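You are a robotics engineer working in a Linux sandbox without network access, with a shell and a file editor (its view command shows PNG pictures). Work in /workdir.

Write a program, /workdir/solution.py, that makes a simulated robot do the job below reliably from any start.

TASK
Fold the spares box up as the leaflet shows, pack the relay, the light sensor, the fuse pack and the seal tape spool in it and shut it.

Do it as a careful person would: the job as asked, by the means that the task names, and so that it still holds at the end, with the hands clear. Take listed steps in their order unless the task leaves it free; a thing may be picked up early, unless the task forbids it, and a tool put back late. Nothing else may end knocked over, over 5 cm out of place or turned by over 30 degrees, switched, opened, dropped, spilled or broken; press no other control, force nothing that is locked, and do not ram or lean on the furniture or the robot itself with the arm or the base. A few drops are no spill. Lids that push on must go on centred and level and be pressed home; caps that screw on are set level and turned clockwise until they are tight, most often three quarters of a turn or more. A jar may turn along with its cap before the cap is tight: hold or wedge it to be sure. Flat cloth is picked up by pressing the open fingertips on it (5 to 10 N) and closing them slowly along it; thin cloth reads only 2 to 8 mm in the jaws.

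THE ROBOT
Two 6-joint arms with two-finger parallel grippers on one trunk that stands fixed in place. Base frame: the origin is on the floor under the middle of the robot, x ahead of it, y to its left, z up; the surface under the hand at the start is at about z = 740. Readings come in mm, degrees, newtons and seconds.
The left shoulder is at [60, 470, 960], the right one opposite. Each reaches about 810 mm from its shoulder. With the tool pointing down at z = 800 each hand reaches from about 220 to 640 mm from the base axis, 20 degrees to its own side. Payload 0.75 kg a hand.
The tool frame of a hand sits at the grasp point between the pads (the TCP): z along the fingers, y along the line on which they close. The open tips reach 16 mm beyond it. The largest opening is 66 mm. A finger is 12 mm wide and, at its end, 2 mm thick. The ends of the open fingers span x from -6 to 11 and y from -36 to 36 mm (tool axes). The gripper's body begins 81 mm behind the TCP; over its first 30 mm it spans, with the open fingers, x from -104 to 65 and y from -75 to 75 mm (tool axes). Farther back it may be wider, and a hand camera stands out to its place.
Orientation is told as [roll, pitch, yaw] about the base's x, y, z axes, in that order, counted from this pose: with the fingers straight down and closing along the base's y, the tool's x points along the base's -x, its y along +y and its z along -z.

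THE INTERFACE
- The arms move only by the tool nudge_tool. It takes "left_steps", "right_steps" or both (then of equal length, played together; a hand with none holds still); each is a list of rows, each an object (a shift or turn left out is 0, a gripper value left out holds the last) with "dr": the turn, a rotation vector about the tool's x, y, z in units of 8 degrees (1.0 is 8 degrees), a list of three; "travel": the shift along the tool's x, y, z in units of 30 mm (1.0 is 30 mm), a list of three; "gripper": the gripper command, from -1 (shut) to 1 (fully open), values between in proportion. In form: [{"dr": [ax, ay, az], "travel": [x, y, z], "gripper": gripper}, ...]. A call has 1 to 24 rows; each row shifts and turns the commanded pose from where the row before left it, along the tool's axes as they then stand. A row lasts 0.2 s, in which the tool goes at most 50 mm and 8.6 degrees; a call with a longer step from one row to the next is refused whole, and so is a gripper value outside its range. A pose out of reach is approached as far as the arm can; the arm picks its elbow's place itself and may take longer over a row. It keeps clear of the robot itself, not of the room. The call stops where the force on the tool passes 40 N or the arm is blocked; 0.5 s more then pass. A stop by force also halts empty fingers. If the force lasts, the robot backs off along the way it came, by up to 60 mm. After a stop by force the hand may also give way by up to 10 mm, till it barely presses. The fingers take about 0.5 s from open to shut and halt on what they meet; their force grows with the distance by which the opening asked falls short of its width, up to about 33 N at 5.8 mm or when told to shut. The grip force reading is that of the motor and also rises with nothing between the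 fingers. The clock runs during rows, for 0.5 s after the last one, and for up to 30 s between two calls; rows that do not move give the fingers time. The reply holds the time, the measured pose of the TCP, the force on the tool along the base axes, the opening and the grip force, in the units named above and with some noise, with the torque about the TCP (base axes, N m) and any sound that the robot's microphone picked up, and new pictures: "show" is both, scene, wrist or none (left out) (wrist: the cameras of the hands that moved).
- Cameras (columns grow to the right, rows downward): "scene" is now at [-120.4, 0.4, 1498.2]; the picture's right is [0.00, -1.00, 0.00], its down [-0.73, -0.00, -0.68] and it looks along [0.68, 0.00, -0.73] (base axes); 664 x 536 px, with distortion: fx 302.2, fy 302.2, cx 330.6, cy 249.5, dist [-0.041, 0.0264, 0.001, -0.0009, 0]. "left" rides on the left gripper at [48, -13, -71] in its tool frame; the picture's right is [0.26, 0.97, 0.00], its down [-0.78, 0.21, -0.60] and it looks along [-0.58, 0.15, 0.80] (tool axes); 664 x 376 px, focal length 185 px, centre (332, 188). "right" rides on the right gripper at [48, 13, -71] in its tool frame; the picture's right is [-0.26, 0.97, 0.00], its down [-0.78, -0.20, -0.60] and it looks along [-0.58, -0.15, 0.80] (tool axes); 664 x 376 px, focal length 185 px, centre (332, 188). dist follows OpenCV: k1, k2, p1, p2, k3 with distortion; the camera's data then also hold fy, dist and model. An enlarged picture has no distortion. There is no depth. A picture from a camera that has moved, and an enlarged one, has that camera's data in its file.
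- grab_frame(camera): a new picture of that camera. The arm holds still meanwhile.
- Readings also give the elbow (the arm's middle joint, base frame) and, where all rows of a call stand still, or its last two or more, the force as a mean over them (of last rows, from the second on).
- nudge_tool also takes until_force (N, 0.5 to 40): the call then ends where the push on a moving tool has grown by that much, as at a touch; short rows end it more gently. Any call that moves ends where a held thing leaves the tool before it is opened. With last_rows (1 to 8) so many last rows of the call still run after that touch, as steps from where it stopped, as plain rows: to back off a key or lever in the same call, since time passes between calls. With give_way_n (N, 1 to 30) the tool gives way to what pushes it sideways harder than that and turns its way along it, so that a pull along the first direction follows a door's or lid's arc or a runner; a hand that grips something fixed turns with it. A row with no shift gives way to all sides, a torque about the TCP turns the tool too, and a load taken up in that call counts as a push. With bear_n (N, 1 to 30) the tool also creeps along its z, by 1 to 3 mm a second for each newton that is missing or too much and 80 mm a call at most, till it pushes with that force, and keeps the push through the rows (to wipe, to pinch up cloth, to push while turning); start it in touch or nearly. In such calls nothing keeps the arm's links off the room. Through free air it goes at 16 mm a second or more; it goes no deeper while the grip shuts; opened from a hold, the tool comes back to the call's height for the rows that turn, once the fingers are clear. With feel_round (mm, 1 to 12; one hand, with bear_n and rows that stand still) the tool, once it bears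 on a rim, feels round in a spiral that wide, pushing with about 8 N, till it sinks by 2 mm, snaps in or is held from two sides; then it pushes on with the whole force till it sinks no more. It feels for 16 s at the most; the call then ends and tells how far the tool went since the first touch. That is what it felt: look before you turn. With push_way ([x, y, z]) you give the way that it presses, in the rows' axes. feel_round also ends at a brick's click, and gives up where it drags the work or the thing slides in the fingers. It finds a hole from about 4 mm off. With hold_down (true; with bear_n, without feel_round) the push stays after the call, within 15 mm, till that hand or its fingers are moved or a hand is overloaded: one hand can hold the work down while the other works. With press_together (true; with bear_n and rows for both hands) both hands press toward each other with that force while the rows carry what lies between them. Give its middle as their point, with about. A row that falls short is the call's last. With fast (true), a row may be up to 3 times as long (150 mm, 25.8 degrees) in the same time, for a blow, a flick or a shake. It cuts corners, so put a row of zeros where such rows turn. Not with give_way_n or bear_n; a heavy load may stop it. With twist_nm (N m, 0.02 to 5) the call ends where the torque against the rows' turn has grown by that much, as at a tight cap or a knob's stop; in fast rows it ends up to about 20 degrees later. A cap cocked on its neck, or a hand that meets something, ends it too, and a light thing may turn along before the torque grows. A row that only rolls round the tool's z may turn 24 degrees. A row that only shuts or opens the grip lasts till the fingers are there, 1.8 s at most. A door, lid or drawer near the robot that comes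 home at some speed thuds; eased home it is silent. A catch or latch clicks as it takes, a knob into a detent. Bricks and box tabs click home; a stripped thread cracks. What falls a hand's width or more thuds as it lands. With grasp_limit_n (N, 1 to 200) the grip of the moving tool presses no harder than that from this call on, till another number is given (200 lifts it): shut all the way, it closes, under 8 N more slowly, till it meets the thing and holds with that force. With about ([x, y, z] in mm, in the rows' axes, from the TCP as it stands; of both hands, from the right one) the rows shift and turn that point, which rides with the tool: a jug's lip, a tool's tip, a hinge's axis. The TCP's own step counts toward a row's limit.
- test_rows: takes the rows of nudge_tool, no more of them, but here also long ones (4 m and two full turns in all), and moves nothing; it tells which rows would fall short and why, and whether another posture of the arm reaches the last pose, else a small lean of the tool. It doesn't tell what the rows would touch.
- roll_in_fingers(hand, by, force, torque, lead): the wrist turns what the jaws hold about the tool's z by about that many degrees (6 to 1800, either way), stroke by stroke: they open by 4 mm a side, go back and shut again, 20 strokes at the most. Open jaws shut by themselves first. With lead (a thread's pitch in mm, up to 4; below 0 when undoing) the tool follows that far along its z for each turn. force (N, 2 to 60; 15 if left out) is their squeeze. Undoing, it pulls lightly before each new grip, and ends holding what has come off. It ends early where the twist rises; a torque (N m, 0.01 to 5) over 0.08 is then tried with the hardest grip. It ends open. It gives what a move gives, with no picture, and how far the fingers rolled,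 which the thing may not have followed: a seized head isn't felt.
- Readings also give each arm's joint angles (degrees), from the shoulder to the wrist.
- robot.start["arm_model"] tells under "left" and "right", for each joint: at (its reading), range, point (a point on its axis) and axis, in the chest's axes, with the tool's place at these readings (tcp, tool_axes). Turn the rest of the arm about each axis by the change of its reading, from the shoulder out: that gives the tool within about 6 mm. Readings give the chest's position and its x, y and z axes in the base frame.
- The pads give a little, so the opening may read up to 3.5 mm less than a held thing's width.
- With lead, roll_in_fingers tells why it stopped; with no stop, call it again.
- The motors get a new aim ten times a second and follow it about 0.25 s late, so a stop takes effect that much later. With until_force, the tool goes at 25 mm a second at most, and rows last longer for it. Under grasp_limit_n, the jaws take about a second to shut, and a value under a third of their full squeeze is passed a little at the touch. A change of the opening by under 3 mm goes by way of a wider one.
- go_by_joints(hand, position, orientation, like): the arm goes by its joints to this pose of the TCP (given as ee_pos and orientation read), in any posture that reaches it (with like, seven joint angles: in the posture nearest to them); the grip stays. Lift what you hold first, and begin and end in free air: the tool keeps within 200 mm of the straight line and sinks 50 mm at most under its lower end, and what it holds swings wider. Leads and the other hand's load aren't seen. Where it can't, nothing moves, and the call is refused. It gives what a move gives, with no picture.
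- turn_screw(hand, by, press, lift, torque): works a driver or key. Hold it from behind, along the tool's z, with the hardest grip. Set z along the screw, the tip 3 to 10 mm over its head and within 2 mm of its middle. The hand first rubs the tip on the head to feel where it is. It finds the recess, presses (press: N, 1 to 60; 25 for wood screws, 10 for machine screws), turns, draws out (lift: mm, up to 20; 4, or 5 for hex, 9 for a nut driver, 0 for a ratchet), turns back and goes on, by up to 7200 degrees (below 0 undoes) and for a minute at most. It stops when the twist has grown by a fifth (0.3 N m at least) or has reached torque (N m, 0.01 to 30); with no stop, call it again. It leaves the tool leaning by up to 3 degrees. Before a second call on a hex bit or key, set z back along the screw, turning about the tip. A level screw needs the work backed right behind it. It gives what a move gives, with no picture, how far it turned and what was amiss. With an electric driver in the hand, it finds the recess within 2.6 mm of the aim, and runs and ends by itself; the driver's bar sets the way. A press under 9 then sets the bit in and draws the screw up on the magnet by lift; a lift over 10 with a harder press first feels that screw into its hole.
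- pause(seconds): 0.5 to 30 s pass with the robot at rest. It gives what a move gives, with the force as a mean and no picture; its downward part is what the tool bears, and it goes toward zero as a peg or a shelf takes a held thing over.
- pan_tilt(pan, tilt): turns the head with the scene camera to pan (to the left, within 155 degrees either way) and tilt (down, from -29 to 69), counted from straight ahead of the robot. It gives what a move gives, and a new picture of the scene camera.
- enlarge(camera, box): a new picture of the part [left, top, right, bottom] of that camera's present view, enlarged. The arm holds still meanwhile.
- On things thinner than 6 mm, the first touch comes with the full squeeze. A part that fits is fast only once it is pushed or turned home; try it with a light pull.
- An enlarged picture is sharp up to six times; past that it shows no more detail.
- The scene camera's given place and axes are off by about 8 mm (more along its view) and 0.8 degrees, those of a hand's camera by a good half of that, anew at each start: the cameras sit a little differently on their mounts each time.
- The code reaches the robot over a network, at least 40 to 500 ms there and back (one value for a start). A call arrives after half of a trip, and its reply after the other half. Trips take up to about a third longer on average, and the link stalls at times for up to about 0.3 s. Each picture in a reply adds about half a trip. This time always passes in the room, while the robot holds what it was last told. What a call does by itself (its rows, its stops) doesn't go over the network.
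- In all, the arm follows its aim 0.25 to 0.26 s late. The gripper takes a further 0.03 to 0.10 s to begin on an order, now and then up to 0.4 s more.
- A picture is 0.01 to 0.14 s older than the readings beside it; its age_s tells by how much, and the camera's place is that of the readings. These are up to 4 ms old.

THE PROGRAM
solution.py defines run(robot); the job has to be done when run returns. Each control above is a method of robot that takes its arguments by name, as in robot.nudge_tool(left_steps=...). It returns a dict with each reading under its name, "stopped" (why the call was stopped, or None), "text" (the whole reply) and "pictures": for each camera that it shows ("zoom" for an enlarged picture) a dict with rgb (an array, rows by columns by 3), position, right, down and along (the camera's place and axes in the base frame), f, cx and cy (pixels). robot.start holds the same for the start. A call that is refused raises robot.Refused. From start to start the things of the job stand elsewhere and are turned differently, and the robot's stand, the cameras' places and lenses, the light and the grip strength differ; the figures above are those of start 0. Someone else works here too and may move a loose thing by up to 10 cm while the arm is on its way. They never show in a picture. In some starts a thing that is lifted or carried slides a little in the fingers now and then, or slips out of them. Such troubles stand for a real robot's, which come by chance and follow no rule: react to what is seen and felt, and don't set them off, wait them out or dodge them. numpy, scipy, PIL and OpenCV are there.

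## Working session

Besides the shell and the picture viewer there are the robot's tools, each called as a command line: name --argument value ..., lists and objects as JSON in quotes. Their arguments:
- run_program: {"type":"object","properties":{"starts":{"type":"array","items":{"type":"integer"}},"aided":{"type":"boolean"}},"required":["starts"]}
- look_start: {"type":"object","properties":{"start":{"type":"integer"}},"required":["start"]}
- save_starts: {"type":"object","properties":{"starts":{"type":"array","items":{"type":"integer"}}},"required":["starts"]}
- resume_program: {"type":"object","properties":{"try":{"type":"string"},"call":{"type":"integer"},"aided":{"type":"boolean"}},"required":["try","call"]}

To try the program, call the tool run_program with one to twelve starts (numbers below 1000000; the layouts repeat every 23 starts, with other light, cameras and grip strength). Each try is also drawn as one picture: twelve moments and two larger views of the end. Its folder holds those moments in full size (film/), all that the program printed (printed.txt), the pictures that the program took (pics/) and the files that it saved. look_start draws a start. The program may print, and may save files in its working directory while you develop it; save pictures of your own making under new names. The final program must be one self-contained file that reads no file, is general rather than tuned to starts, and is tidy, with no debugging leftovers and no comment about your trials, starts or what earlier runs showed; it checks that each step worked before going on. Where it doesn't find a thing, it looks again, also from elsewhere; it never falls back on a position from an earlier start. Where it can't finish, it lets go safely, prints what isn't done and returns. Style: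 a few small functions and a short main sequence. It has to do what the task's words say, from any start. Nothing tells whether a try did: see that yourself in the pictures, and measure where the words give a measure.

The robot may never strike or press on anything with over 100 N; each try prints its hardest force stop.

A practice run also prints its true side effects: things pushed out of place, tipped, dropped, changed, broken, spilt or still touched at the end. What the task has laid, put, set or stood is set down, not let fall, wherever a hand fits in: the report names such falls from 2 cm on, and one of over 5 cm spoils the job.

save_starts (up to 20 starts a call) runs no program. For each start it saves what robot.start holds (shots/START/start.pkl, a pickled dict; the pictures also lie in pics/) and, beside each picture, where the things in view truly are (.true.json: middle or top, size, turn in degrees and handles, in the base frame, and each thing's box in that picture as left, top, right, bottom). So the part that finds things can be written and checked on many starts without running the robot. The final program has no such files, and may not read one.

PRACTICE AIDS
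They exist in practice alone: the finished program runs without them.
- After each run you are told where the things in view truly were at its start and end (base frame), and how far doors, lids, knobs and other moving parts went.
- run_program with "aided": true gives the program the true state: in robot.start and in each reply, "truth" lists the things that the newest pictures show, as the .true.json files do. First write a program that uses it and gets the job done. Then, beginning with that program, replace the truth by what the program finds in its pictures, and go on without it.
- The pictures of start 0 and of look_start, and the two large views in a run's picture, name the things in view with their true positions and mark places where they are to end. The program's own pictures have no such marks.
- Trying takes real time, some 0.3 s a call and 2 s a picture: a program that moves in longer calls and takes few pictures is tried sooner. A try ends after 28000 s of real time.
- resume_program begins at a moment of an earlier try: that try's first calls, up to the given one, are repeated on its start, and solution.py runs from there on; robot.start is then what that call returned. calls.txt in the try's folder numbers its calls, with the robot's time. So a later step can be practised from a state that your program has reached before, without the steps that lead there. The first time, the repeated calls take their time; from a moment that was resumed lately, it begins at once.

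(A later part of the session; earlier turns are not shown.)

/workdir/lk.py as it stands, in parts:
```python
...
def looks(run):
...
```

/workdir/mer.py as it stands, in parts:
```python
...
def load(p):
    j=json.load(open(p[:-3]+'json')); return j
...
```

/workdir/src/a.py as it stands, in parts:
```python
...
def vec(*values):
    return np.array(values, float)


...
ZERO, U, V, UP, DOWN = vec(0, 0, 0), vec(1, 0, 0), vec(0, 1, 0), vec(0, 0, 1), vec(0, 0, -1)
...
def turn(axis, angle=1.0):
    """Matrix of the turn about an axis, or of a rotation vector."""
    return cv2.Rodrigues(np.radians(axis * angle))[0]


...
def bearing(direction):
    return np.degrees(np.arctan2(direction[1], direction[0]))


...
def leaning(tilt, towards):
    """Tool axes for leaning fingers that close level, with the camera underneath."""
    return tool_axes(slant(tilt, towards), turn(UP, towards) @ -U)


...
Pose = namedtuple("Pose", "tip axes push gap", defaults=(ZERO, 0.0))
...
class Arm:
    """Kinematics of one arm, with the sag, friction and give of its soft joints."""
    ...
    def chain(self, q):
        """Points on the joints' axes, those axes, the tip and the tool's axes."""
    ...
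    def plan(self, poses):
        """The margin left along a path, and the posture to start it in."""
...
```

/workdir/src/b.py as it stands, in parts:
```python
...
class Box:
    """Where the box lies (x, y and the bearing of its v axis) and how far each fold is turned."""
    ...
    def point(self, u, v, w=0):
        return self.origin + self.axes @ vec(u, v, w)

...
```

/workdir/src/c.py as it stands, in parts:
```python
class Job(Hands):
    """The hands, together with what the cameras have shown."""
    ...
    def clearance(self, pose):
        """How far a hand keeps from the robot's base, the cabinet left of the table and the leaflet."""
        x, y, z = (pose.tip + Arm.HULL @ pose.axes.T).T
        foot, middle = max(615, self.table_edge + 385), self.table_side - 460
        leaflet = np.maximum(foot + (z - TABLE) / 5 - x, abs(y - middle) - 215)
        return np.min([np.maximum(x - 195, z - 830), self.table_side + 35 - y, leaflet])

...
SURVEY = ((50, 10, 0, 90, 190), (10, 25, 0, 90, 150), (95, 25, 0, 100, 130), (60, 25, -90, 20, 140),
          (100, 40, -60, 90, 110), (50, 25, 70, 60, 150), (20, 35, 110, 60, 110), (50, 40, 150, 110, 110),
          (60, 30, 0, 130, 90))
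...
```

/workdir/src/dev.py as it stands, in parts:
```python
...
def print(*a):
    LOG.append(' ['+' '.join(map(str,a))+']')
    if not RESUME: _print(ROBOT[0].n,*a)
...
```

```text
507 The box is folded, packed and shut.
507 calls 927 s

start 61: the program ran to its end; ended at 989 s after 507 calls; force stops 0; side effects: none; picture: runs/081_start61/film.png
truly, at the start (base frame, mm): spares box middle [408.0, -40.0, 741.0], turned -152.0 degrees; relay middle [467.0, 246.0, 750.0], turned -125.0 degrees; spares box inside top [409.0, -41.0, 743.0], turned -152.0 degrees; light sensor middle [611.0, 371.0, 749.0], turned 123.0 degrees; fuse pack middle [330.0, -331.0, 749.0], turned 8.0 degrees; seal tape spool middle [582.0, -360.0, 748.0], turned 39.0 degrees; spares box right back ear middle [355.0, -176.0, 741.0], turned to 0.0 degrees (shut 90.0, open 0.0); spares box right lid wing middle [408.0, -254.0, 741.0], turned to 0.0 degrees (shut 90.0, open 0.0); spares box inner wall middle [338.0, 93.0, 741.0], turned to 0.0 degrees (shut 90.0, open 0.0); spares box wall top middle [350.0, 69.0, 741.0], turned to -0.0 degrees (shut 90.0, open 0.0); spares box front wall middle [363.0, 45.0, 741.0], turned to -0.0 degrees (shut 90.0, open 0.0); spares box back wall middle [452.0, -125.0, 741.0], turned to -0.0 degrees (shut 90.0, open 0.0); spares box right side middle [310.0, -92.0, 741.0], turned to 0.0 degrees (shut 90.0, open 0.0); spares box lid middle [495.0, -205.0, 741.0], turned to -0.0 degrees (shut 90.0, open 0.0); spares box right front ear middle [265.0, -5.0, 741.0], turned to -0.0 degrees (shut 90.0, open 0.0); spares box left front ear middle [460.0, 98.0, 741.0], turned to -0.0 degrees (shut 90.0, open 0.0)
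truly, at the end (base frame, mm): spares box middle [422.0, 10.0, 741.0], turned -169.0 degrees; spares box inside top [422.0, 9.0, 743.0], turned -169.0 degrees; light sensor middle [460.0, 40.0, 752.0], turned 101.0 degrees; seal tape spool middle [430.0, -21.0, 751.0], turned 139.0 degrees; spares box wall top middle [409.0, 78.0, 789.0], turned to 92.4 degrees (shut 90.0, open 0.0); spares box right back ear middle [376.0, -67.0, 766.0], turned to 91.4 degrees (shut 90.0, open 0.0); spares box right front ear middle [353.0, 67.0, 766.0], turned to 89.6 degrees (shut 90.0, open 0.0); spares box front wall middle [408.0, 81.0, 766.0], turned to 89.4 degrees (shut 90.0, open 0.0); spares box lid flap middle [411.0, 70.0, 770.0], turned to 87.3 degrees (shut 90.0, open 0.0); spares box inner wall middle [410.0, 74.0, 766.0], turned to 86.7 degrees (shut 90.0, open 0.0); spares box back wall middle [436.0, -61.0, 766.0], turned to 87.5 degrees (shut 90.0, open 0.0); spares box right lid wing middle [345.0, -9.0, 772.0], turned to 97.6 degrees (shut 90.0, open 0.0); spares box lid middle [423.0, 4.0, 790.0], turned to 92.4 degrees (shut 90.0, open 0.0); spares box right side middle [337.0, -6.0, 766.0], turned to 89.7 degrees (shut 90.0, open 0.0); spares box left lid wing middle [499.0, 21.0, 772.0], turned to 102.5 degrees (shut 90.0, open 0.0)
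truly, parts that move: spares box right back ear turns from 90 (shut) to 0 (open) degrees: 0 at the start, -76.7 to 164 on the way, 91.4 at the end; spares box right lid wing turns from 90 (shut) to 0 (open) degrees: 0 at the start, 0 to 164.2 on the way, 97.6 at the end; spares box inner wall turns from 90 (shut) to 0 (open) degrees: 0 at the start, 0 to 109.8 on the way, 86.7 at the end; spares box wall top turns from 90 (shut) to 0 (open) degrees: -0 at the start, -0 to 97 on the way, 92.4 at the end; spares box front wall turns from 90 (shut) to 0 (open) degrees: -0 at the start, -0 to 91.3 on the way, 89.4 at the end; spares box back wall turns from 90 (shut) to 0 (open) degrees: -0 at the start, -1 to 90.5 on the way, 87.5 at the end; spares box right side turns from 90 (shut) to 0 (open) degrees: 0 at the start, 0 to 160.3 on the way, 89.7 at the end; spares box lid turns from 90 (shut) to 0 (open) degrees: -0 at the start, -3 to 92.7 on the way, 92.4 at the end
507 The box is folded, packed and shut.
507 calls 984 s

start 62: the program ran to its end; ended at 969 s after 498 calls; force stops 0; side effects: none; picture: runs/081_start62/film.png
truly, at the start (base frame, mm): spares box middle [453.0, 89.0, 741.0], turned 168.0 degrees; relay middle [302.0, 342.0, 750.0], turned -121.0 degrees; spares box inside top [453.0, 87.0, 743.0], turned 168.0 degrees; light sensor middle [267.0, 260.0, 749.0], turned 42.0 degrees; fuse pack middle [407.0, -278.0, 749.0], turned 84.0 degrees; seal tape spool middle [479.0, -380.0, 748.0], turned -108.0 degrees; spares box right side middle [344.0, 111.0, 741.0], turned to 0.0 degrees (shut 90.0, open 0.0); spares box right front ear middle [364.0, 207.0, 741.0], turned to -0.0 degrees (shut 90.0, open 0.0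); spares box right back ear middle [326.0, 18.0, 741.0], turned to 0.0 degrees (shut 90.0, open 0.0); spares box right lid wing middle [317.0, -76.0, 741.0], turned to 0.0 degrees (shut 90.0, open 0.0); spares box front wall middle [472.0, 183.0, 741.0], turned to -0.0 degrees (shut 90.0, open 0.0); spares box wall top middle [478.0, 210.0, 741.0], turned to -0.0 degrees (shut 90.0, open 0.0); spares box inner wall middle [483.0, 236.0, 741.0], turned to 0.0 degrees (shut 90.0, open 0.0); spares box back wall middle [434.0, -5.0, 741.0], turned to -0.0 degrees (shut 90.0, open 0.0); spares box lid middle [416.0, -94.0, 741.0], turned to -0.0 degrees (shut 90.0, open 0.0); spares box lid flap middle [398.0, -178.0, 741.0], turned to 0.0 degrees (shut 90.0, open 0.0)
truly, at the end (base frame, mm): spares box middle [415.0, 18.0, 741.0], turned -171.0 degrees; relay middle [418.0, 37.0, 753.0], turned -69.0 degrees; spares box inside top [415.0, 16.0, 743.0], turned -171.0 degrees; light sensor middle [455.0, 42.0, 752.0], turned 99.0 degrees; spares box wall top middle [405.0, 85.0, 790.0], turned to 89.5 degrees (shut 90.0, open 0.0); spares box right front ear middle [348.0, 77.0, 766.0], turned to 89.6 degrees (shut 90.0, open 0.0); spares box front wall middle [404.0, 89.0, 766.0], turned to 89.4 degrees (shut 90.0, open 0.0); spares box lid flap middle [406.0, 77.0, 770.0], turned to 87.4 degrees (shut 90.0, open 0.0); spares box inner wall middle [405.0, 82.0, 766.0], turned to 89.6 degrees (shut 90.0, open 0.0); spares box right back ear middle [366.0, -58.0, 766.0], turned to 90.8 degrees (shut 90.0, open 0.0); spares box back wall middle [426.0, -54.0, 766.0], turned to 87.5 degrees (shut 90.0, open 0.0); spares box lid middle [416.0, 11.0, 790.0], turned to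 92.2 degrees (shut 90.0, open 0.0); spares box right lid wing middle [337.0, 2.0, 772.0], turned to 97.1 degrees (shut 90.0, open 0.0); spares box right side middle [329.0, 5.0, 766.0], turned to 89.7 degrees (shut 90.0, open 0.0); spares box left back ear middle [484.0, -41.0, 766.0], turned to 90.3 degrees (shut 90.0, open 0.0); spares box left lid wing middle [493.0, 26.0, 772.0], turned to 102.7 degrees (shut 90.0, open 0.0)
truly, parts that move: spares box right side turns from 90 (shut) to 0 (open) degrees: 0 at the start, 0 to 160 on the way, 89.7 at the end; spares box right front ear turns from 90 (shut) to 0 (open) degrees: -0 at the start, -71.3 to 165.1 on the way, 89.6 at the end; spares box right back ear turns from 90 (shut) to 0 (open) degrees: 0 at the start, -75.8 to 166.2 on the way, 90.8 at the end; spares box right lid wing turns from 90 (shut) to 0 (open) degrees: 0 at the start, 0 to 163.5 on the way, 97.1 at the end; spares box front wall turns from 90 (shut) to 0 (open) degrees: -0 at the start, -0 to 91.3 on the way, 89.4 at the end; spares box wall top turns from 90 (shut) to 0 (open) degrees: -0 at the start, -0 to 97.4 on the way, 89.5 at the end; spares box inner wall turns from 90 (shut) to 0 (open) degrees: 0 at the start, 0 to 109.8 on the way, 89.6 at the end; spares box back wall turns from 90 (shut) to 0 (open) degrees: -0 at the start, -0.7 to 90.5 on the way, 87.5 at the end
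498 The box is folded, packed and shut.
498 calls 963 s

start 63: the program ran to its end; ended at 990 s after 521 calls; force stops 0; side effects: none; picture: runs/081_start63/film.png
truly, at the start (base frame, mm): spares box middle [448.0, 21.0, 741.0], turned -159.0 degrees; relay middle [523.0, 423.0, 750.0], turned 92.0 degrees; spares box inside top [448.0, 19.0, 743.0], turned -159.0 degrees; light sensor middle [561.0, 229.0, 749.0], turned 103.0 degrees; fuse pack middle [667.0, -216.0, 749.0], turned 149.0 degrees; seal tape spool middle [640.0, -307.0, 748.0], turned 106.0 degrees; spares box right front ear middle [309.0, 71.0, 741.0], turned to -0.0 degrees (shut 90.0, open 0.0); spares box inner wall middle [393.0, 161.0, 741.0], turned to 0.0 degrees (shut 90.0, open 0.0); spares box wall top middle [403.0, 136.0, 741.0], turned to -0.0 degrees (shut 90.0, open 0.0); spares box front wall middle [413.0, 110.0, 741.0], turned to -0.0 degrees (shut 90.0, open 0.0); spares box right side middle [345.0, -19.0, 741.0], turned to 0.0 degrees (shut 90.0, open 0.0); spares box left front ear middle [515.0, 152.0, 741.0], turned to -0.0 degrees (shut 90.0, open 0.0); spares box left side middle [551.0, 61.0, 741.0], turned to 0.0 degrees (shut 90.0, open 0.0); spares box right back ear middle [380.0, -108.0, 741.0], turned to 0.0 degrees (shut 90.0, open 0.0); spares box back wall middle [483.0, -68.0, 741.0], turned to -0.0 degrees (shut 90.0, open 0.0); spares box left back ear middle [585.0, -27.0, 741.0], turned to 0.0 degrees (shut 90.0, open 0.0)
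truly, at the end (base frame, mm): spares box middle [419.0, 8.0, 741.0], turned -169.0 degrees; spares box inside top [419.0, 6.0, 743.0], turned -169.0 degrees; light sensor middle [456.0, 36.0, 752.0], turned 98.0 degrees; fuse pack middle [376.0, 14.0, 752.0], turned -81.0 degrees; seal tape spool middle [427.0, -22.0, 751.0], turned -156.0 degrees; spares box wall top middle [406.0, 75.0, 789.0], turned to 93.1 degrees (shut 90.0, open 0.0); spares box right front ear middle [350.0, 64.0, 766.0], turned to 89.6 degrees (shut 90.0, open 0.0); spares box front wall middle [406.0, 78.0, 766.0], turned to 89.4 degrees (shut 90.0, open 0.0); spares box right back ear middle [373.0, -70.0, 766.0], turned to 91.0 degrees (shut 90.0, open 0.0); spares box lid flap middle [408.0, 67.0, 769.0], turned to 86.7 degrees (shut 90.0, open 0.0); spares box inner wall middle [407.0, 71.0, 765.0], turned to 86.0 degrees (shut 90.0, open 0.0); spares box back wall middle [433.0, -64.0, 766.0], turned to 87.5 degrees (shut 90.0, open 0.0); spares box right lid wing middle [341.0, -11.0, 771.0], turned to 97.0 degrees (shut 90.0, open 0.0); spares box lid middle [420.0, 1.0, 789.0], turned to 93.0 degrees (shut 90.0, open 0.0); spares box right side middle [334.0, -8.0, 766.0], turned to 89.7 degrees (shut 90.0, open 0.0); spares box left lid wing middle [496.0, 18.0, 771.0], turned to 102.6 degrees (shut 90.0, open 0.0)
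truly, parts that move: spares box right front ear turns from 90 (shut) to 0 (open) degrees: -0 at the start, -73 to 166 on the way, 89.6 at the end; spares box inner wall turns from 90 (shut) to 0 (open) degrees: 0 at the start, 0 to 109.9 on the way, 86 at the end; spares box wall top turns from 90 (shut) to 0 (open) degrees: -0 at the start, -0 to 97.4 on the way, 93.1 at the end; spares box front wall turns from 90 (shut) to 0 (open) degrees: -0 at the start, -0 to 91.3 on the way, 89.4 at the end; spares box right side turns from 90 (shut) to 0 (open) degrees: 0 at the start, 0 to 160.1 on the way, 89.7 at the end; spares box left front ear turns from 90 (shut) to 0 (open) degrees: -0 at the start, -56.2 to 164.2 on the way, 89.6 at the end; spares box left side turns from 90 (shut) to 0 (open) degrees: 0 at the start, 0 to 155.4 on the way, 89.8 at the end; spares box right back ear turns from 90 (shut) to 0 (open) degrees: 0 at the start, -76.2 to 162 on the way, 91 at the end
521 The box is folded, packed and shut.
521 calls 986 s

start 64: the program ran to its end; ended at 368 s after 272 calls; force stops 0; side effects: none; picture: runs/081_start64/film.png
truly, at the start (base frame, mm): spares box middle [378.0, -135.0, 741.0], turned 34.0 degrees; relay middle [360.0, 236.0, 750.0], turned 7.0 degrees; spares box inside top [377.0, -134.0, 743.0], turned 34.0 degrees; light sensor middle [615.0, 314.0, 749.0], turned 77.0 degrees; fuse pack middle [635.0, -327.0, 749.0], turned 28.0 degrees; seal tape spool middle [370.0, -454.0, 748.0], turned 42.0 degrees; spares box left front ear middle [341.0, -278.0, 741.0], turned to -0.0 degrees (shut 90.0, open 0.0); spares box inner wall middle [462.0, -259.0, 741.0], turned to -0.0 degrees (shut 90.0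, open 0.0); spares box wall top middle [447.0, -237.0, 741.0], turned to -0.0 degrees (shut 90.0, open 0.0); spares box front wall middle [432.0, -214.0, 741.0], turned to -0.0 degrees (shut 90.0, open 0.0); spares box left side middle [286.0, -197.0, 741.0], turned to 0.0 degrees (shut 90.0, open 0.0); spares box right front ear middle [524.0, -154.0, 741.0], turned to -0.0 degrees (shut 90.0, open 0.0); spares box lid flap middle [225.0, 90.0, 741.0], turned to 0.0 degrees (shut 90.0, open 0.0); spares box lid middle [274.0, 19.0, 741.0], turned to -0.0 degrees (shut 90.0, open 0.0); spares box right lid wing middle [355.0, 78.0, 741.0], turned to 0.0 degrees (shut 90.0, open 0.0); spares box right side middle [470.0, -73.0, 741.0], turned to -0.0 degrees (shut 90.0, open 0.0)
truly, at the end (base frame, mm): spares box middle [378.0, -135.0, 741.0], turned 34.0 degrees; relay middle [360.0, 236.0, 750.0], turned 7.0 degrees; spares box inside top [377.0, -134.0, 743.0], turned 34.0 degrees; light sensor middle [615.0, 314.0, 749.0], turned 77.0 degrees; fuse pack middle [635.0, -327.0, 749.0], turned 28.0 degrees; seal tape spool middle [370.0, -454.0, 748.0], turned 42.0 degrees; spares box left front ear middle [341.0, -278.0, 741.0], turned to -0.0 degrees (shut 90.0, open 0.0); spares box left side middle [286.0, -197.0, 741.0], turned to 0.0 degrees (shut 90.0, open 0.0); spares box front wall middle [432.0, -214.0, 741.0], turned to -0.0 degrees (shut 90.0, open 0.0); spares box wall top middle [447.0, -237.0, 741.0], turned to -0.0 degrees (shut 90.0, open 0.0); spares box inner wall middle [462.0, -259.0, 741.0], turned to -0.0 degrees (shut 90.0, open 0.0); spares box left back ear middle [233.0, -118.0, 741.0], turned to 0.0 degrees (shut 90.0, open 0.0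); spares box right lid wing middle [355.0, 78.0, 741.0], turned to 0.0 degrees (shut 90.0, open 0.0); spares box back wall middle [324.0, -56.0, 741.0], turned to -0.0 degrees (shut 90.0, open 0.0); spares box lid flap middle [225.0, 90.0, 741.0], turned to 0.0 degrees (shut 90.0, open 0.0); spares box right front ear middle [524.0, -154.0, 741.0], turned to -0.0 degrees (shut 90.0, open 0.0)
truly, parts that move: spares box left front ear turns from 90 (shut) to 0 (open) degrees: -0 at the start, -0 to -0 on the way, -0 at the end; spares box inner wall turns from 90 (shut) to 0 (open) degrees: -0 at the start, -0 to -0 on the way, -0 at the end; spares box wall top turns from 90 (shut) to 0 (open) degrees: -0 at the start, -0 to -0 on the way, -0 at the end; spares box front wall turns from 90 (shut) to 0 (open) degrees: -0 at the start, -0 to -0 on the way, -0 at the end; spares box left side turns from 90 (shut) to 0 (open) degrees: 0 at the start, 0 to 0 on the way, 0 at the end; spares box right front ear turns from 90 (shut) to 0 (open) degrees: -0 at the start, -0 to -0 on the way, -0 at the end; spares box lid flap turns from 90 (shut) to 0 (open) degrees: 0 at the start, 0 to 0 on the way, 0 at the end; spares box lid turns from 90 (shut) to 0 (open) degrees: -0 at the start, -0 to -0 on the way, -0 at the end
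52 finding the blank: refused: it found no way there; nothing moved
56 finding the blank: not yet
106 finding the blank: refused: it found no way there; nothing moved
110 finding the blank: not yet
160 finding the blank: refused: it found no way there; nothing moved
164 finding the blank: not yet
214 finding the blank: refused: it found no way there; nothing moved
218 finding the blank: not yet
268 finding the blank: refused: it found no way there; nothing moved
272 finding the blank: not yet
272 Not done: finding the blank, and the steps after it.
272 calls 368 s

start 74: the program ran to its end; ended at 1026 s after 502 calls; force stops 0; side effects: none; picture: runs/081_start74/film.png
truly, at the start (base frame, mm): spares box middle [423.0, 49.0, 741.0], turned 173.0 degrees; relay middle [259.0, 255.0, 750.0], turned 104.0 degrees; spares box inside top [423.0, 47.0, 743.0], turned 173.0 degrees; light sensor middle [550.0, 319.0, 749.0], turned -127.0 degrees; fuse pack middle [306.0, -318.0, 749.0], turned 38.0 degrees; seal tape spool middle [436.0, -391.0, 748.0], turned -22.0 degrees; spares box lid flap middle [390.0, -221.0, 741.0], turned to 0.0 degrees (shut 90.0, open 0.0); spares box lid middle [401.0, -136.0, 741.0], turned to -0.0 degrees (shut 90.0, open 0.0); spares box right lid wing middle [301.0, -127.0, 741.0], turned to 0.0 degrees (shut 90.0, open 0.0); spares box left lid wing middle [500.0, -151.0, 741.0], turned to 0.0 degrees (shut 90.0, open 0.0); spares box back wall middle [412.0, -46.0, 741.0], turned to -0.0 degrees (shut 90.0, open 0.0); spares box right back ear middle [302.0, -32.0, 741.0], turned to 0.0 degrees (shut 90.0, open 0.0); spares box right front ear middle [325.0, 159.0, 741.0], turned to -0.0 degrees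 (shut 90.0, open 0.0); spares box right side middle [313.0, 62.0, 741.0], turned to 0.0 degrees (shut 90.0, open 0.0); spares box left back ear middle [521.0, -59.0, 741.0], turned to 0.0 degrees (shut 90.0, open 0.0); spares box front wall middle [435.0, 144.0, 741.0], turned to -0.0 degrees (shut 90.0, open 0.0)
truly, at the end (base frame, mm): spares box middle [416.0, 4.0, 741.0], turned -170.0 degrees; spares box inside top [416.0, 2.0, 743.0], turned -170.0 degrees; light sensor middle [459.0, 17.0, 752.0], turned -81.0 degrees; fuse pack middle [371.0, 13.0, 752.0], turned 100.0 degrees; seal tape spool middle [426.0, -32.0, 751.0], turned 45.0 degrees; spares box wall top middle [404.0, 72.0, 790.0], turned to 90.4 degrees (shut 90.0, open 0.0); spares box right front ear middle [348.0, 62.0, 766.0], turned to 89.6 degrees (shut 90.0, open 0.0); spares box front wall middle [404.0, 75.0, 766.0], turned to 89.4 degrees (shut 90.0, open 0.0); spares box right back ear middle [369.0, -73.0, 766.0], turned to 91.9 degrees (shut 90.0, open 0.0); spares box lid flap middle [406.0, 63.0, 770.0], turned to 87.4 degrees (shut 90.0, open 0.0); spares box inner wall middle [405.0, 68.0, 766.0], turned to 88.7 degrees (shut 90.0, open 0.0); spares box back wall middle [429.0, -68.0, 766.0], turned to 87.6 degrees (shut 90.0, open 0.0); spares box lid middle [417.0, -3.0, 790.0], turned to 92.2 degrees (shut 90.0, open 0.0); spares box right lid wing middle [338.0, -13.0, 772.0], turned to 97.7 degrees (shut 90.0, open 0.0); spares box right side middle [331.0, -11.0, 766.0], turned to 89.7 degrees (shut 90.0, open 0.0); spares box left back ear middle [486.0, -52.0, 766.0], turned to 91.8 degrees (shut 90.0, open 0.0)
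truly, parts that move: spares box lid flap turns from 90 (shut) to 0 (open) degrees: 0 at the start, 0 to 139.4 on the way, 87.4 at the end; spares box lid turns from 90 (shut) to 0 (open) degrees: -0 at the start, -1.1 to 92.5 on the way, 92.2 at the end; spares box right lid wing turns from 90 (shut) to 0 (open) degrees: 0 at the start, 0 to 164.3 on the way, 97.7 at the end; spares box left lid wing turns from 90 (shut) to 0 (open) degrees: 0 at the start, 0 to 172 on the way, 102.7 at the end; spares box back wall turns from 90 (shut) to 0 (open) degrees: -0 at the start, -1.2 to 90.5 on the way, 87.6 at the end; spares box right back ear turns from 90 (shut) to 0 (open) degrees: 0 at the start, -76.3 to 165.3 on the way, 91.9 at the end; spares box right front ear turns from 90 (shut) to 0 (open) degrees: -0 at the start, -72.5 to 164.5 on the way, 89.6 at the end; spares box right side turns from 90 (shut) to 0 (open) degrees: 0 at the start, 0 to 160.1 on the way, 89.7 at the end
502 The box is folded, packed and shut.
502 calls 1019 s

start 75: the program ran to its end; ended at 998 s after 521 calls; force stops 0; side effects: none; picture: runs/081_start75/film.png
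truly, at the start (base frame, mm): spares box middle [439.0, -125.0, 741.0], turned 156.0 degrees; relay middle [328.0, 253.0, 750.0], turned 129.0 degrees; spares box inside top [439.0, -127.0, 743.0], turned 156.0 degrees; light sensor middle [509.0, 300.0, 749.0], turned 53.0 degrees; fuse pack middle [642.0, -409.0, 749.0], turned -171.0 degrees; seal tape spool middle [527.0, -374.0, 748.0], turned -13.0 degrees; spares box back wall middle [400.0, -213.0, 741.0], turned to -0.0 degrees (shut 90.0, open 0.0); spares box lid middle [363.0, -295.0, 741.0], turned to -0.0 degrees (shut 90.0, open 0.0); spares box left back ear middle [501.0, -258.0, 741.0], turned to 0.0 degrees (shut 90.0, open 0.0); spares box left lid wing middle [453.0, -339.0, 741.0], turned to 0.0 degrees (shut 90.0, open 0.0); spares box right lid wing middle [270.0, -257.0, 741.0], turned to 0.0 degrees (shut 90.0, open 0.0); spares box right back ear middle [300.0, -167.0, 741.0], turned to 0.0 degrees (shut 90.0, open 0.0); spares box lid flap middle [327.0, -374.0, 741.0], turned to 0.0 degrees (shut 90.0, open 0.0); spares box left side middle [540.0, -171.0, 741.0], turned to 0.0 degrees (shut 90.0, open 0.0); spares box right side middle [339.0, -80.0, 741.0], turned to 0.0 degrees (shut 90.0, open 0.0); spares box right front ear middle [379.0, 9.0, 741.0], turned to -0.0 degrees (shut 90.0, open 0.0)
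truly, at the end (base frame, mm): spares box middle [420.0, 10.0, 741.0], turned -170.0 degrees; spares box inside top [421.0, 8.0, 743.0], turned -170.0 degrees; light sensor middle [458.0, 38.0, 752.0], turned 100.0 degrees; spares box wall top middle [408.0, 77.0, 789.0], turned to 93.5 degrees (shut 90.0, open 0.0); spares box right back ear middle [374.0, -67.0, 766.0], turned to 92.3 degrees (shut 90.0, open 0.0); spares box right front ear middle [352.0, 67.0, 766.0], turned to 89.6 degrees (shut 90.0, open 0.0); spares box front wall middle [408.0, 80.0, 766.0], turned to 89.4 degrees (shut 90.0, open 0.0); spares box inner wall middle [409.0, 73.0, 765.0], turned to 85.7 degrees (shut 90.0, open 0.0); spares box lid flap middle [410.0, 69.0, 768.0], turned to 86.6 degrees (shut 90.0, open 0.0); spares box back wall middle [433.0, -62.0, 766.0], turned to 87.7 degrees (shut 90.0, open 0.0); spares box right lid wing middle [343.0, -9.0, 770.0], turned to 97.8 degrees (shut 90.0, open 0.0); spares box lid middle [422.0, 3.0, 788.0], turned to 93.1 degrees (shut 90.0, open 0.0); spares box right side middle [335.0, -6.0, 766.0], turned to 89.8 degrees (shut 90.0, open 0.0); spares box left back ear middle [491.0, -45.0, 766.0], turned to 92.4 degrees (shut 90.0, open 0.0); spares box left lid wing middle [498.0, 20.0, 771.0], turned to 102.6 degrees (shut 90.0, open 0.0)
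truly, parts that move: spares box back wall turns from 90 (shut) to 0 (open) degrees: -0 at the start, -0.7 to 90.6 on the way, 87.7 at the end; spares box lid turns from 90 (shut) to 0 (open) degrees: -0 at the start, -1.7 to 93.3 on the way, 93.1 at the end; spares box left back ear turns from 90 (shut) to 0 (open) degrees: 0 at the start, -57.1 to 165.4 on the way, 92.4 at the end; spares box left lid wing turns from 90 (shut) to 0 (open) degrees: 0 at the start, 0 to 172 on the way, 102.6 at the end; spares box right lid wing turns from 90 (shut) to 0 (open) degrees: 0 at the start, 0 to 164.3 on the way, 97.8 at the end; spares box right back ear turns from 90 (shut) to 0 (open) degrees: 0 at the start, -75.9 to 168.5 on the way, 92.3 at the end; spares box lid flap turns from 90 (shut) to 0 (open) degrees: 0 at the start, 0 to 139.6 on the way, 86.6 at the end; spares box left side turns from 90 (shut) to 0 (open) degrees: 0 at the start, 0 to 155.6 on the way, 89.7 at the end
521 The box is folded, packed and shut.
521 calls 993 s
```

```bash
cd /workdir && cat runs/081_start64/log.txt; sed -n 40,60p runs/081_start64/calls.txt | cut -c1-330
```

```text
0 finding blank: [finding the blank: refused: it found no way there; nothing moved] [finding the blank: not yet] [finding the blank: refused: it found no way there; nothing moved] [finding the blank: not yet] [finding the blank: refused: it found no way there; nothing moved] [finding the blank: not yet] [finding the blank: refused: it found no way there; nothing moved] [finding the blank: not yet] [finding the blank: refused: it found no way there; nothing moved] [finding the blank: not yet] [Not done: finding the blank, and the steps after it.]
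40 56.0 s go_by_joints
41 57.2 s pause
42 57.4 s grab_frame
43 58.9 s go_by_joints
44 60.0 s pause
45 60.2 s grab_frame
46 63.7 s go_by_joints
47 64.8 s pause
48 65.0 s grab_frame
49 69.1 s go_by_joints
50 70.3 s pause
51 70.5 s grab_frame
52 72.3 s nudge_tool
53 73.8 s nudge_tool
54 74.8 s go_by_joints
55 78.2 s go_by_joints
56 78.4 s enlarge
57 80.9 s enlarge
58 81.9 s enlarge
59 83.9 s go_by_joints
60 85.0 s pause
```

View /workdir/runs/081_start64/film.png

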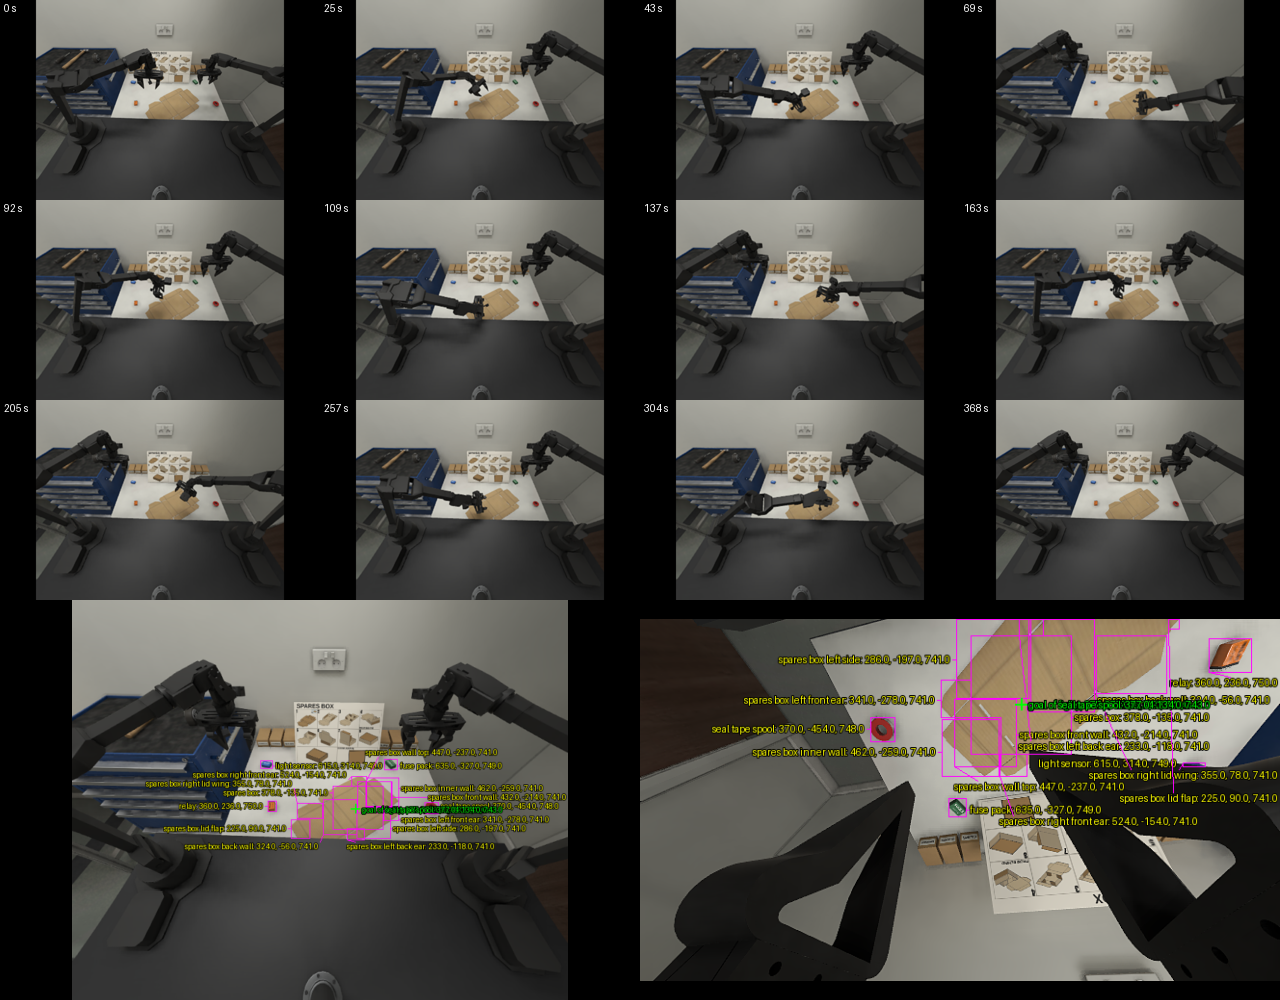

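```bash
cd /workdir && ls runs/081_start64 | head -20; cat st.py; cat pc.py; sed -n 1,40p runs/081_start64/calls.txt | tr '\n' ';'; python3 - <<'P'
import pickle
f=open('runs/081_start64/looks.pkl','rb')
d=pickle.load(f); print(d['n'],d['after'][0],d['truth'][0])
P
```

```text
calls.txt
film
film.png
log.txt
looks.pkl
pics
printed.txt
solution.py
import pickle,glob,sys
exec(''.join(open(f'src/{k}.py').read() for k in 'abc'))
np.set_printoptions(precision=1,suppress=True,linewidth=200)
def states(run):
    f=open(f'runs/{run}/states.pkl','rb'); L=[]
    while True:
        try: L.append(pickle.load(f))
        except EOFError: return L
def jobof(S):
    job=Job.__new__(Job); job.arms=Arm('left',1),Arm('right',-1); job.__dict__.update(S['job']); job.box=Box(*S['box'])
    for a,d in zip(job.arms,S['arms']): a.__dict__.update({k:Pose(*v) if k in('goal','rest') else v for k,v in d.items()})
    return job
from lk import *
def pics(run):
    C=[int(l.split()[0]) for l in open(f'runs/{run}/calls.txt') if l.split()[-1] in('enlarge','grab_frame')]
    F=[f for f in sorted(glob.glob(f'runs/{run}/pics/*.png')) if '/000_' not in f]
    assert len(C)==len(F),(len(C),len(F))
    return dict(zip(C,F))
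if __name__=='__main__':
    P=pics(sys.argv[1]); ims=[]
    for n in eval(sys.argv[2]):
        im=np.array(Image.open(P[n]).convert('RGB')); cv2.putText(im,str(n),(5,25),0,.9,(255,0,0),2); ims.append(im)
    sheet(ims,int(sys.argv[3]),int(sys.argv[4]))
1 1.4 s go_by_joints;2 2.8 s go_by_joints;3 2.9 s enlarge;4 8.0 s enlarge;5 8.8 s enlarge;6 10.8 s go_by_joints;7 12.0 s pause;8 12.2 s grab_frame;9 13.9 s go_by_joints;10 15.1 s pause;11 15.2 s grab_frame;12 17.9 s go_by_joints;13 19.1 s pause;14 19.2 s grab_frame;15 20.8 s go_by_joints;16 21.9 s pause;17 22.1 s grab_frame;18 24.1 s go_by_joints;19 25.3 s pause;20 25.5 s grab_frame;21 29.5 s go_by_joints;22 30.7 s pause;23 30.9 s grab_frame;24 35.2 s go_by_joints;25 36.4 s pause;26 36.5 s grab_frame;27 38.1 s go_by_joints;28 39.3 s pause;29 39.5 s grab_frame;30 42.6 s go_by_joints;31 43.8 s pause;32 43.9 s grab_frame;33 46.5 s go_by_joints;34 48.2 s go_by_joints;35 49.4 s pause;36 49.5 s grab_frame;37 51.5 s go_by_joints;38 52.7 s pause;39 52.9 s grab_frame;40 56.0 s go_by_joints;4 [ 393.46370399 -142.71265393  124.41903284] [ 378. -135.  124.]
```

```bash
cd /workdir && for r in runs/081_*; do echo "== $r"; grep -h -o "\[[a-z][^]]*\]" $r/log.txt | tr '\n' ' '; echo; grep -c sliding $r/log.txt; done; cat runs/081_start88/log.txt
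```

```text
== runs/081_start56

4
== runs/081_start57

3
== runs/081_start58

4
== runs/081_start60

3
== runs/081_start61

4
== runs/081_start62

3
== runs/081_start63

5
== runs/081_start64
[finding the blank: refused: it found no way there; nothing moved] [finding the blank: not yet] [finding the blank: refused: it found no way there; nothing moved] [finding the blank: not yet] [finding the blank: refused: it found no way there; nothing moved] [finding the blank: not yet] [finding the blank: refused: it found no way there; nothing moved] [finding the blank: not yet] [finding the blank: refused: it found no way there; nothing moved] [finding the blank: not yet] 
0
== runs/081_start73

3
== runs/081_start74

3
== runs/081_start75

4
== runs/081_start88
[packing the relay: the jaws have missed it] [packing the relay: not yet] 
3
0 finding blank: 16/16 16/16 [423.8 29.4 -97.4] off[ 2.8 -5.6 -0.4] edge223,415
58 folding near side: |w0.5 e-2,0,0 F12,-1,10 |up e-4,0,2 F15,-1,1 ns:24 nbe:-43 nfe:-40 ns:95
90 folding far side:
90 sliding box: moved5 |w0.2 e1,-3,0 F-11,-4,8 ns:89 |up e0,-3,-3 F-14,-2,-2 fs:20 ffe:-20
132 turning in near front ear: nfe:98
157 turning in far front ear: ffe:96
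179 turning in near back ear: ffe:91 nbe:98
204 turning in far back ear: nfe:92
225 raising front wall: moved5 fw:16
244 locking front wall: |over e-2,-2,2 F1,0,4 fbe:96 ffe:89 fs:89 fw:87 iw:48 nfe:90 wt:88 |pinch17 e5,4,0 F0,1,5 fw:89 iw:89 wt:79 |loose8.4/18 e2,0,0 F-1,1,1 iw:110 wt:70 heard: click, click |top e1,-1,-1 F0,2,34 iw:95 wt:86 tilt1 |open e1,-1,-2 F1,1,35 iw:86 wt:93 tilt1 moved5
274 packing relay: [packing the relay: the jaws have missed it] dinfjinf [packing the relay: not yet] take[ -14.7 -263.3]g26 d1j-11
300 packing light sensor: take[-142.6 -367.1]g29 d3j-11
315 packing fuse pack: take[104.5 363.6]g31 d5j-7
330 packing seal tape spool: take[-62.5 428. ]g47 d2j-12
345 folding near wing:
345 sliding box: moved4 ERR[ 2.3 0.5 -0.3] |w-1.0 e-3,0,0 F13,2,11 fbe:90 iw:88 nbe:96 |up e-6,1,-1 F14,3,-2 nw:20 nw:97 wt:91
388 folding far wing: ERR[ 2.3 0.7 -0.3] |w0.1 e0,2,-1 F-15,-3,6 |up e0,3,-4 F-14,2,-2 fw:18 ERR[ 2. 0.2 -0.7]
418 folding flap: ERR[ 2.3 1.1 -0.8] |w-0.2 e1,0,0 F0,13,8 fw:103 |up e1,-2,1 F2,15,0 fl:23 fl:78
448 sliding box: d3j-10 d3j-11 d6j-8 d2j-11
462 raising back wall: ERR[-2.3 0.4 0.1] bw:17 iw:92 wt:88
480 shutting lid: ERR[-5.3 0.6 0.9] moved4 |over B-5,3,0 e-3,4,-1 F4,7,4 li:58 nw:102 moved25 bw:91 li:53 nw:97 |ready B0,1,0 e2,-2,-2 F3,2,2 li:67 |in B0,2,0 e-3,-4,-3 F2,-4,0 fl:112 |down B-1,3,1 e-1,0,-4 F1,1,4 fl:108 li:82 |F e-3,-4,-4 F1,-3,1 |out B-1,4,1 e1,1,-7 F2,2,2 fl:90 li:88 |shut B-1,4,1 e1,1,-7 F3,4,9 fl:88 li:92 ERR[-4.4 -4.8 -0.6] fl?78/88 bw:88 nbe:93
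508 pressing lid home: ERR[-3.9 -4.9 -0.9] |home B-5,-4,1 e1,0,-3 F0,1,27 fl:85 fw:90 iw:86 wt:94 ERR[-5. -5.6 -0.8] fl?77/87 fl:87 [The box is folded, packed and shut.]
```

```bash
cd /workdir && python3 - <<'P'
from st import *
job=Job.__new__(Job); job.arms=Arm('left',1),Arm('right',-1); job.box=Box((393.5,-142.7,124.4)); job.table_edge=235; job.table_side=413
for arm in job.arms:
  for towards, tilt, roll, back, height in SURVEY:
        axes = leaning(tilt, -arm.side * towards) @ turn(UP, -arm.side * roll)
        sight = axes @ vec(-.15, arm.side * .1, 1)
        tip = job.box.point(0, 50, height) - turn(UP, bearing(sight)) @ U * back
        for share in np.arange(0, .5, .03):
            pose = Pose(tip + (arm.shoulder - tip) * (share, share, 0), axes, ZERO, 66)
            room, q = arm.plan([pose])
            if room > 8 and q[2] > 30 and q[4] > 0 and job.clearance(pose) > 10:
                pts=arm.chain(q)[0]
                print(arm.name,(towards,tilt,roll),share,pose.tip,q,round(job.clearance(pose)),'elbow',pts[2],'wrist',pts[3]); break
        else: print('skip')
P
cat mock.py | head -80
```

```text
left (50, 10, 0) 0.0 [289.5 -52.8 930. ] [-67.4  39.1  53.3   3.   78.1 -17.8] 187 elbow [ 150.3  252.7 1155.4] wrist [ 265.4  -24.1 1142.7]
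left (10, 25, 0) 0.0 [ 275.3 -101.7  890. ] [-77.3  50.9  42.5  23.5  77.6 -70.6] 123 elbow [ 119.5  206.3 1103.1] wrist [ 185.4  -85.8 1085.8]
left (95, 25, 0) 0.0 [356.3  -1.8 870. ] [-51.4  32.3  80.4 -22.1  50.8  55.2] 135 elbow [ 191.5  305.3 1181.6] wrist [ 364.2   89.1 1065.8]
left (60, 25, -90) 0.0 [360.5 -82.  880. ] [-61.7  42.   61.    0.9  52.   87.9] 120 elbow [ 176.2  254.4 1143.2] wrist [ 314.9   -3.  1075.8]
left (100, 40, -60) 0.0 [390.  -14.9 850. ] [-44.5  38.3  80.1 -46.6  46.8 144. ] 142 elbow [ 226.   306.8 1158.4] wrist [ 414.1  121.8 1015.5]
left (50, 25, 70) 0.0 [311.1 -75.6 890. ] [-68.   36.   69.8   9.7  50.6 -92.6] 130 elbow [ 144.2  261.8 1167.7] wrist [ 252.4   -5.7 1085.8]
left (20, 35, 110) 0.18 [261.5   7.2 850. ] [-78.6  26.2  99.7  45.1  43.7 160.8] 68 elbow [  96.9  287.8 1202.9] wrist [ 145.    49.6 1026.9]
left (50, 40, 150) 0.0 [296.5 -15.6 850. ] [-68.8  24.3 105.9  47.   16.4 149.6] 51 elbow [ 124.3  304.5 1209. ] wrist [ 207.3   90.8 1015.5]
left (60, 30, 0) 0.0 [283.4  -0.4 830. ] [-65.8  25.  104.2   8.1  21.1 -12.6] 54 elbow [ 134.1  305.1 1206.7] wrist [ 229.4   93.1 1017.1]
right (50, 10, 0) 0.0 [ 289.5 -150.1  930. ] [ 54.8   3.6 108.5  -1.   57.9   5.2] 187 elbow [ 105.2 -405.9 1255.6] wrist [ 265.4 -178.8 1142.7]
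right (10, 25, 0) 0.0 [ 275.3 -101.2  890. ] [ 70.4  11.6 109.8 -28.9  49.5  77.7] 123 elbow [  99.6 -358.4 1242. ] wrist [ 185.4 -117.1 1085.8]
right (95, 25, 0) 0.0 [ 356.3 -201.   870. ] [ 30.3  10.2 116.4  31.7  46.7 -85.3] 135 elbow [ 156.4 -413.6 1244.7] wrist [ 364.2 -292.  1065.8]
right (60, 25, -90) 0.0 [ 360.5 -120.9  880. ] [  46.7   12.1  111.3   10.4   32.6 -110.9] 120 elbow [ 143.  -382.1 1240.9] wrist [ 314.9 -199.9 1075.8]
skip
right (50, 25, 70) 0.0 [ 311.1 -127.3  890. ] [ 54.8   5.  119.1  -3.9  31.1  77.7] 130 elbow [ 109.1 -400.3 1253.7] wrist [ 252.4 -197.2 1085.8]
right (20, 35, 110) 0.0 [ 305.7 -108.5  850. ] [  67.9   13.9  120.5  -53.4   32.  -159. ] 68 elbow [ 108.8 -349.5 1236.9] wrist [ 189.3 -150.9 1026.9]
skip
right (60, 30, 0) 0.42 [ 189.6 -314.8  830. ] [ 39.2 -27.9 169.8  46.7  14.1 -64. ] 54 elbow [  -8.  -525.5 1253. ] wrist [ 135.6 -408.3 1017.1]
import sys,pickle,traceback,copy,types
src=''.join(open(f'src/{k}.py').read() for k in 'abc'); exec(src)
np.set_printoptions(precision=0,suppress=True,linewidth=200)
Arm.GIVE=Arm.GIVE*0; Arm.lag=lambda s,q:np.zeros(6)
HASH=[0]
import atexit; atexit.register(lambda:sys.stdout.write(f'hash {HASH[0]:.3f}\n'))
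EDGES=pickle.load(open('edges.pkl','rb')); import os; FLIP=int(os.environ.get('FLIP',0)); SIDE=int(os.environ.get('SIDE',0))
def body(a,q,gap):
    P,_,p,R=a.chain(q); g=gap/2
    S=[(5,s*(g+1),0,0) for s in(1,-1)]+[(x,s*(g+10),-51,10) for s in(1,-1) for x in(-8,14)]+[(0,y,-112,16) for y in(-59,-30,0,30,59)]+[(-83,0,-116,22),(-50,0,-135,15),(48,-13*a.side,-90,12),(0,0,-150,32),(0,0,-190,30)]
    S=np.array(S,float); C=p+S[:,:3]@R.T
    return np.r_[C,[P[3]+(P[2]-P[3])*t for t in(0,.2,.4)]],np.r_[S[:,3],35,30,30]
class Fake:
    class Refused(Exception): pass
    def __init__(s):
        s.A={'left':Arm('left',1),'right':Arm('right',-1)}; s.q={h:a.postures(a.rest)[0] for h,a in s.A.items()}; s.cmd={h:a.chain(s.q[h])[2:] for h,a in s.A.items()}
        s.gap={h:66 for h in s.A}; s.t=0; s.seen=set(); s.start=s.rd(); s.what=''; s.out=[]; s.n=0
    def rd(s):
        r=dict(t=s.t,stopped=None,text='click',pictures={'scene':None})
        for h,a in s.A.items():
            p,R=a.chain(s.q[h])[2:]; r.update({h+'_ee_pos':p-R@a.TIP,h+'_orientation':Rotation.from_matrix(R@a.UPRIGHT).as_euler('xyz',degrees=True),h+'_joint angles':np.insert(s.q[h]*a.signs,2,0),h+'_contact_force':np.zeros(3),h+'_finger_gap':max(s.gap[h],20)})
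        return r
    def warn(s,k,t):
        if (s.what,k) not in s.seen: s.out.append(f'[{s.what}: {k} {t}]')
        s.seen.add((s.what,k))
    def check(s):
        HASH[0]+=float(np.abs(s.q['left']).sum()*1.3+np.abs(s.q['right']).sum()+s.gap['left']+2*s.gap['right'])
        Bd={h:body(a,s.q[h],s.gap[h]) for h,a in s.A.items()}
        for h in s.A:
            C,r=Bd[h]
            if (C[2:,2]-r[2:]).min()<744: s.warn(h+' table',int((C[2:,2]-r[2:]).min()))
            m=(C[:,2]-r<835)&(C[:,0]-r<200)
            if m.any(): s.warn(h+' platform',C[m][0])
            dx=0 if E0<245 else E0-205
            m=(C[:,0]+r>618+dx+(C[:,2]-740)*.25)&(abs(C[:,1]-E1+460)-r<213)&(C[:,2]-r<1040)
            if m.any(): s.warn(h+' far',C[m][0])
            for nm,lo,hi in(('cab',(440+dx,E1+90,0),(2000,2000,972)),('handle',(478+dx,E1+33,866),(900,E1+90,894))):
                d=np.linalg.norm(C-np.clip(C,lo,hi),axis=1)-r
                if d.min()<5: s.warn(nm,(int(d.min()),int(d.argmin()),[src.split(chr(10))[f.lineno-1].strip()[:30] for f in traceback.extract_stack() if f.filename=='<string>'][-4:-2]))
        d=np.linalg.norm(Bd['left'][0][:,None]-Bd['right'][0],axis=2)-Bd['left'][1][:,None]-Bd['right'][1]
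        if d.min()<5: s.warn('hands',(int(d.min()),*map(int,np.unravel_index(d.argmin(),d.shape)),[f.line[:40] if f.line else src.split(chr(10))[f.lineno-1].strip()[:40] for f in traceback.extract_stack() if f.filename=='<string>'][-5:-2]))
    def nudge_tool(s,**k):
        rows={h:k[h+'_steps'] for h in s.A if h+'_steps' in k}; s.n+=1
        for i in range(len(next(iter(rows.values())))):
            for h in rows:
                a=s.A[h]; w=rows[h][i]; p,R=s.cmd[h]; tr=vec(*w.get('travel',(0,0,0)))*30; dr=vec(*w.get('dr',(0,0,0)))*8
                if norm(tr)>50 or norm(dr)>8.6: s.warn('row',(tr,dr))
                Q=R@turn(dr); s.cmd[h]=(p-R@a.TIP+R@tr+Q@a.TIP,Q); q=a.nearest(Pose(*s.cmd[h]),s.q[h])
                if q is None: s.warn('reach',s.cmd[h][0])
                else: s.q[h]=q
                if 'gripper' in w: s.gap[h]=33*(w['gripper']+1)
            s.t+=.2; s.check()
        s.t+=.8; return s.rd()
    def go_by_joints(s,hand,position,orientation,like):
        a=s.A[hand]; R=Rotation.from_euler('xyz',orientation,degrees=True).as_matrix()@a.UPRIGHT; s.cmd[hand]=(vec(*position)+R@a.TIP,R); q0=s.q[hand]; q=a.nearest(Pose(*s.cmd[hand]),np.delete(like,2)*a.signs); s.n+=1
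        Z=[a.chain(q0+(q-q0)*t)[2][2] for t in np.linspace(0,1,21)]
        if min(Z)<min(Z[0],Z[-1],815)-5: s.warn('dip',[int(z-740) for z in (Z[0],min(Z),Z[-1])])
        for t in np.linspace(0,1,9): s.q[hand]=q0+(q-q0)*t; s.check()
        s.t+=4; return s.rd()
    def pause(s,seconds): s.t+=seconds; return s.rd()
class View:
    def __init__(s,*a): pass
    def find(s,spare,near=None): return vec(*LAY[spare.name])
misplacement=lambda *a:(0,0); Job.look=lambda s,*a:0; look_at_lid=lambda j:1; Job.overview=lambda s:View(); Job.wrist=lambda s,a:(View(),0,0); Job.press=lambda *a:0
def attempt(s,what,act,done,tries=0,placed=True):
    if placed and s.station: slide(s)
    s.robot.what=what; s.clicks=1
    try: act(); s.park()
    except Trouble as e:
        s.robot.out.append(f'[FAIL {what}: {e} {[src.split(chr(10))[t.lineno-1].strip()[:50] for t in traceback.extract_tb(e.__traceback__) if t.filename=="<string>"][:2]}]'); s.let_go(); s.park()
    for n in PANELS:
        if what.endswith(n) and 'rais' not in what: s.box.angles[n]=90
_cr=crease
def crease(job,f):
    if 0: job.robot.out.append(f'{f.panel[0]}{"F" if f.arm is job.front else "K"}{f.lean}/{f.spot[:2]}:{room_for(job,f):.0f}@{job.box.place[:2]}')
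    _cr(job,f)
def calibrate(job):
    x,y,a=LAY['spares box']; job.box=Box((x,y,wrap(a+90))); job.table_edge,job.table_side=E0,E1; job.robot.what='cal'
    k=[len(list(survey(job,a))) for a in job.arms]
    if min(k)<7: job.robot.out.append(str(k))
```

```bash
cd /workdir && grep -l -i -E "left the|leaves|slip|thud" runs/*/log.txt runs/*/printed.txt 2>/dev/null | head -30; grep -h -o -i -E "\[[^]]*(left the|leaves|slip|thud)[^]]*\]" runs/*/log.txt | sort | uniq -c; for r in runs/07[48]_* runs/081_*; do echo -n "$r: "; grep -h -o "moved[0-9][0-9]*" $r/log.txt | awk '{n=substr($0,6)+0; if(n>26) printf "%s ",$0}'; echo; done
```

```text
runs/074_start40/log.txt
runs/037_start19/printed.txt
runs/053_start19/printed.txt
runs/055_start19/printed.txt
runs/056_start19/printed.txt
runs/074_start40/printed.txt
      1 [packing the relay: stopped in row 10 (left hand): the held thing left the tool; the commanded pose is now the measured one]
runs/074_start26: 
runs/074_start33: 
runs/074_start34: 
runs/074_start35: 
runs/074_start37: moved53 
runs/074_start38: 
runs/074_start39: 
runs/074_start40: 
runs/074_start41: 
runs/078_start46: 
runs/078_start47: 
runs/078_start48: 
runs/078_start49: 
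runs/078_start50: 
runs/078_start51: 
runs/078_start52: 
runs/078_start53: 
runs/078_start54: 
runs/078_start55: 
runs/078_start59: moved27 
runs/078_start65: 
runs/081_start56: 
runs/081_start57: 
runs/081_start58: 
runs/081_start60: 
runs/081_start61: 
runs/081_start62: 
runs/081_start63: 
runs/081_start64: 
runs/081_start73: 
runs/081_start74: 
runs/081_start75: 
runs/081_start88: 
```

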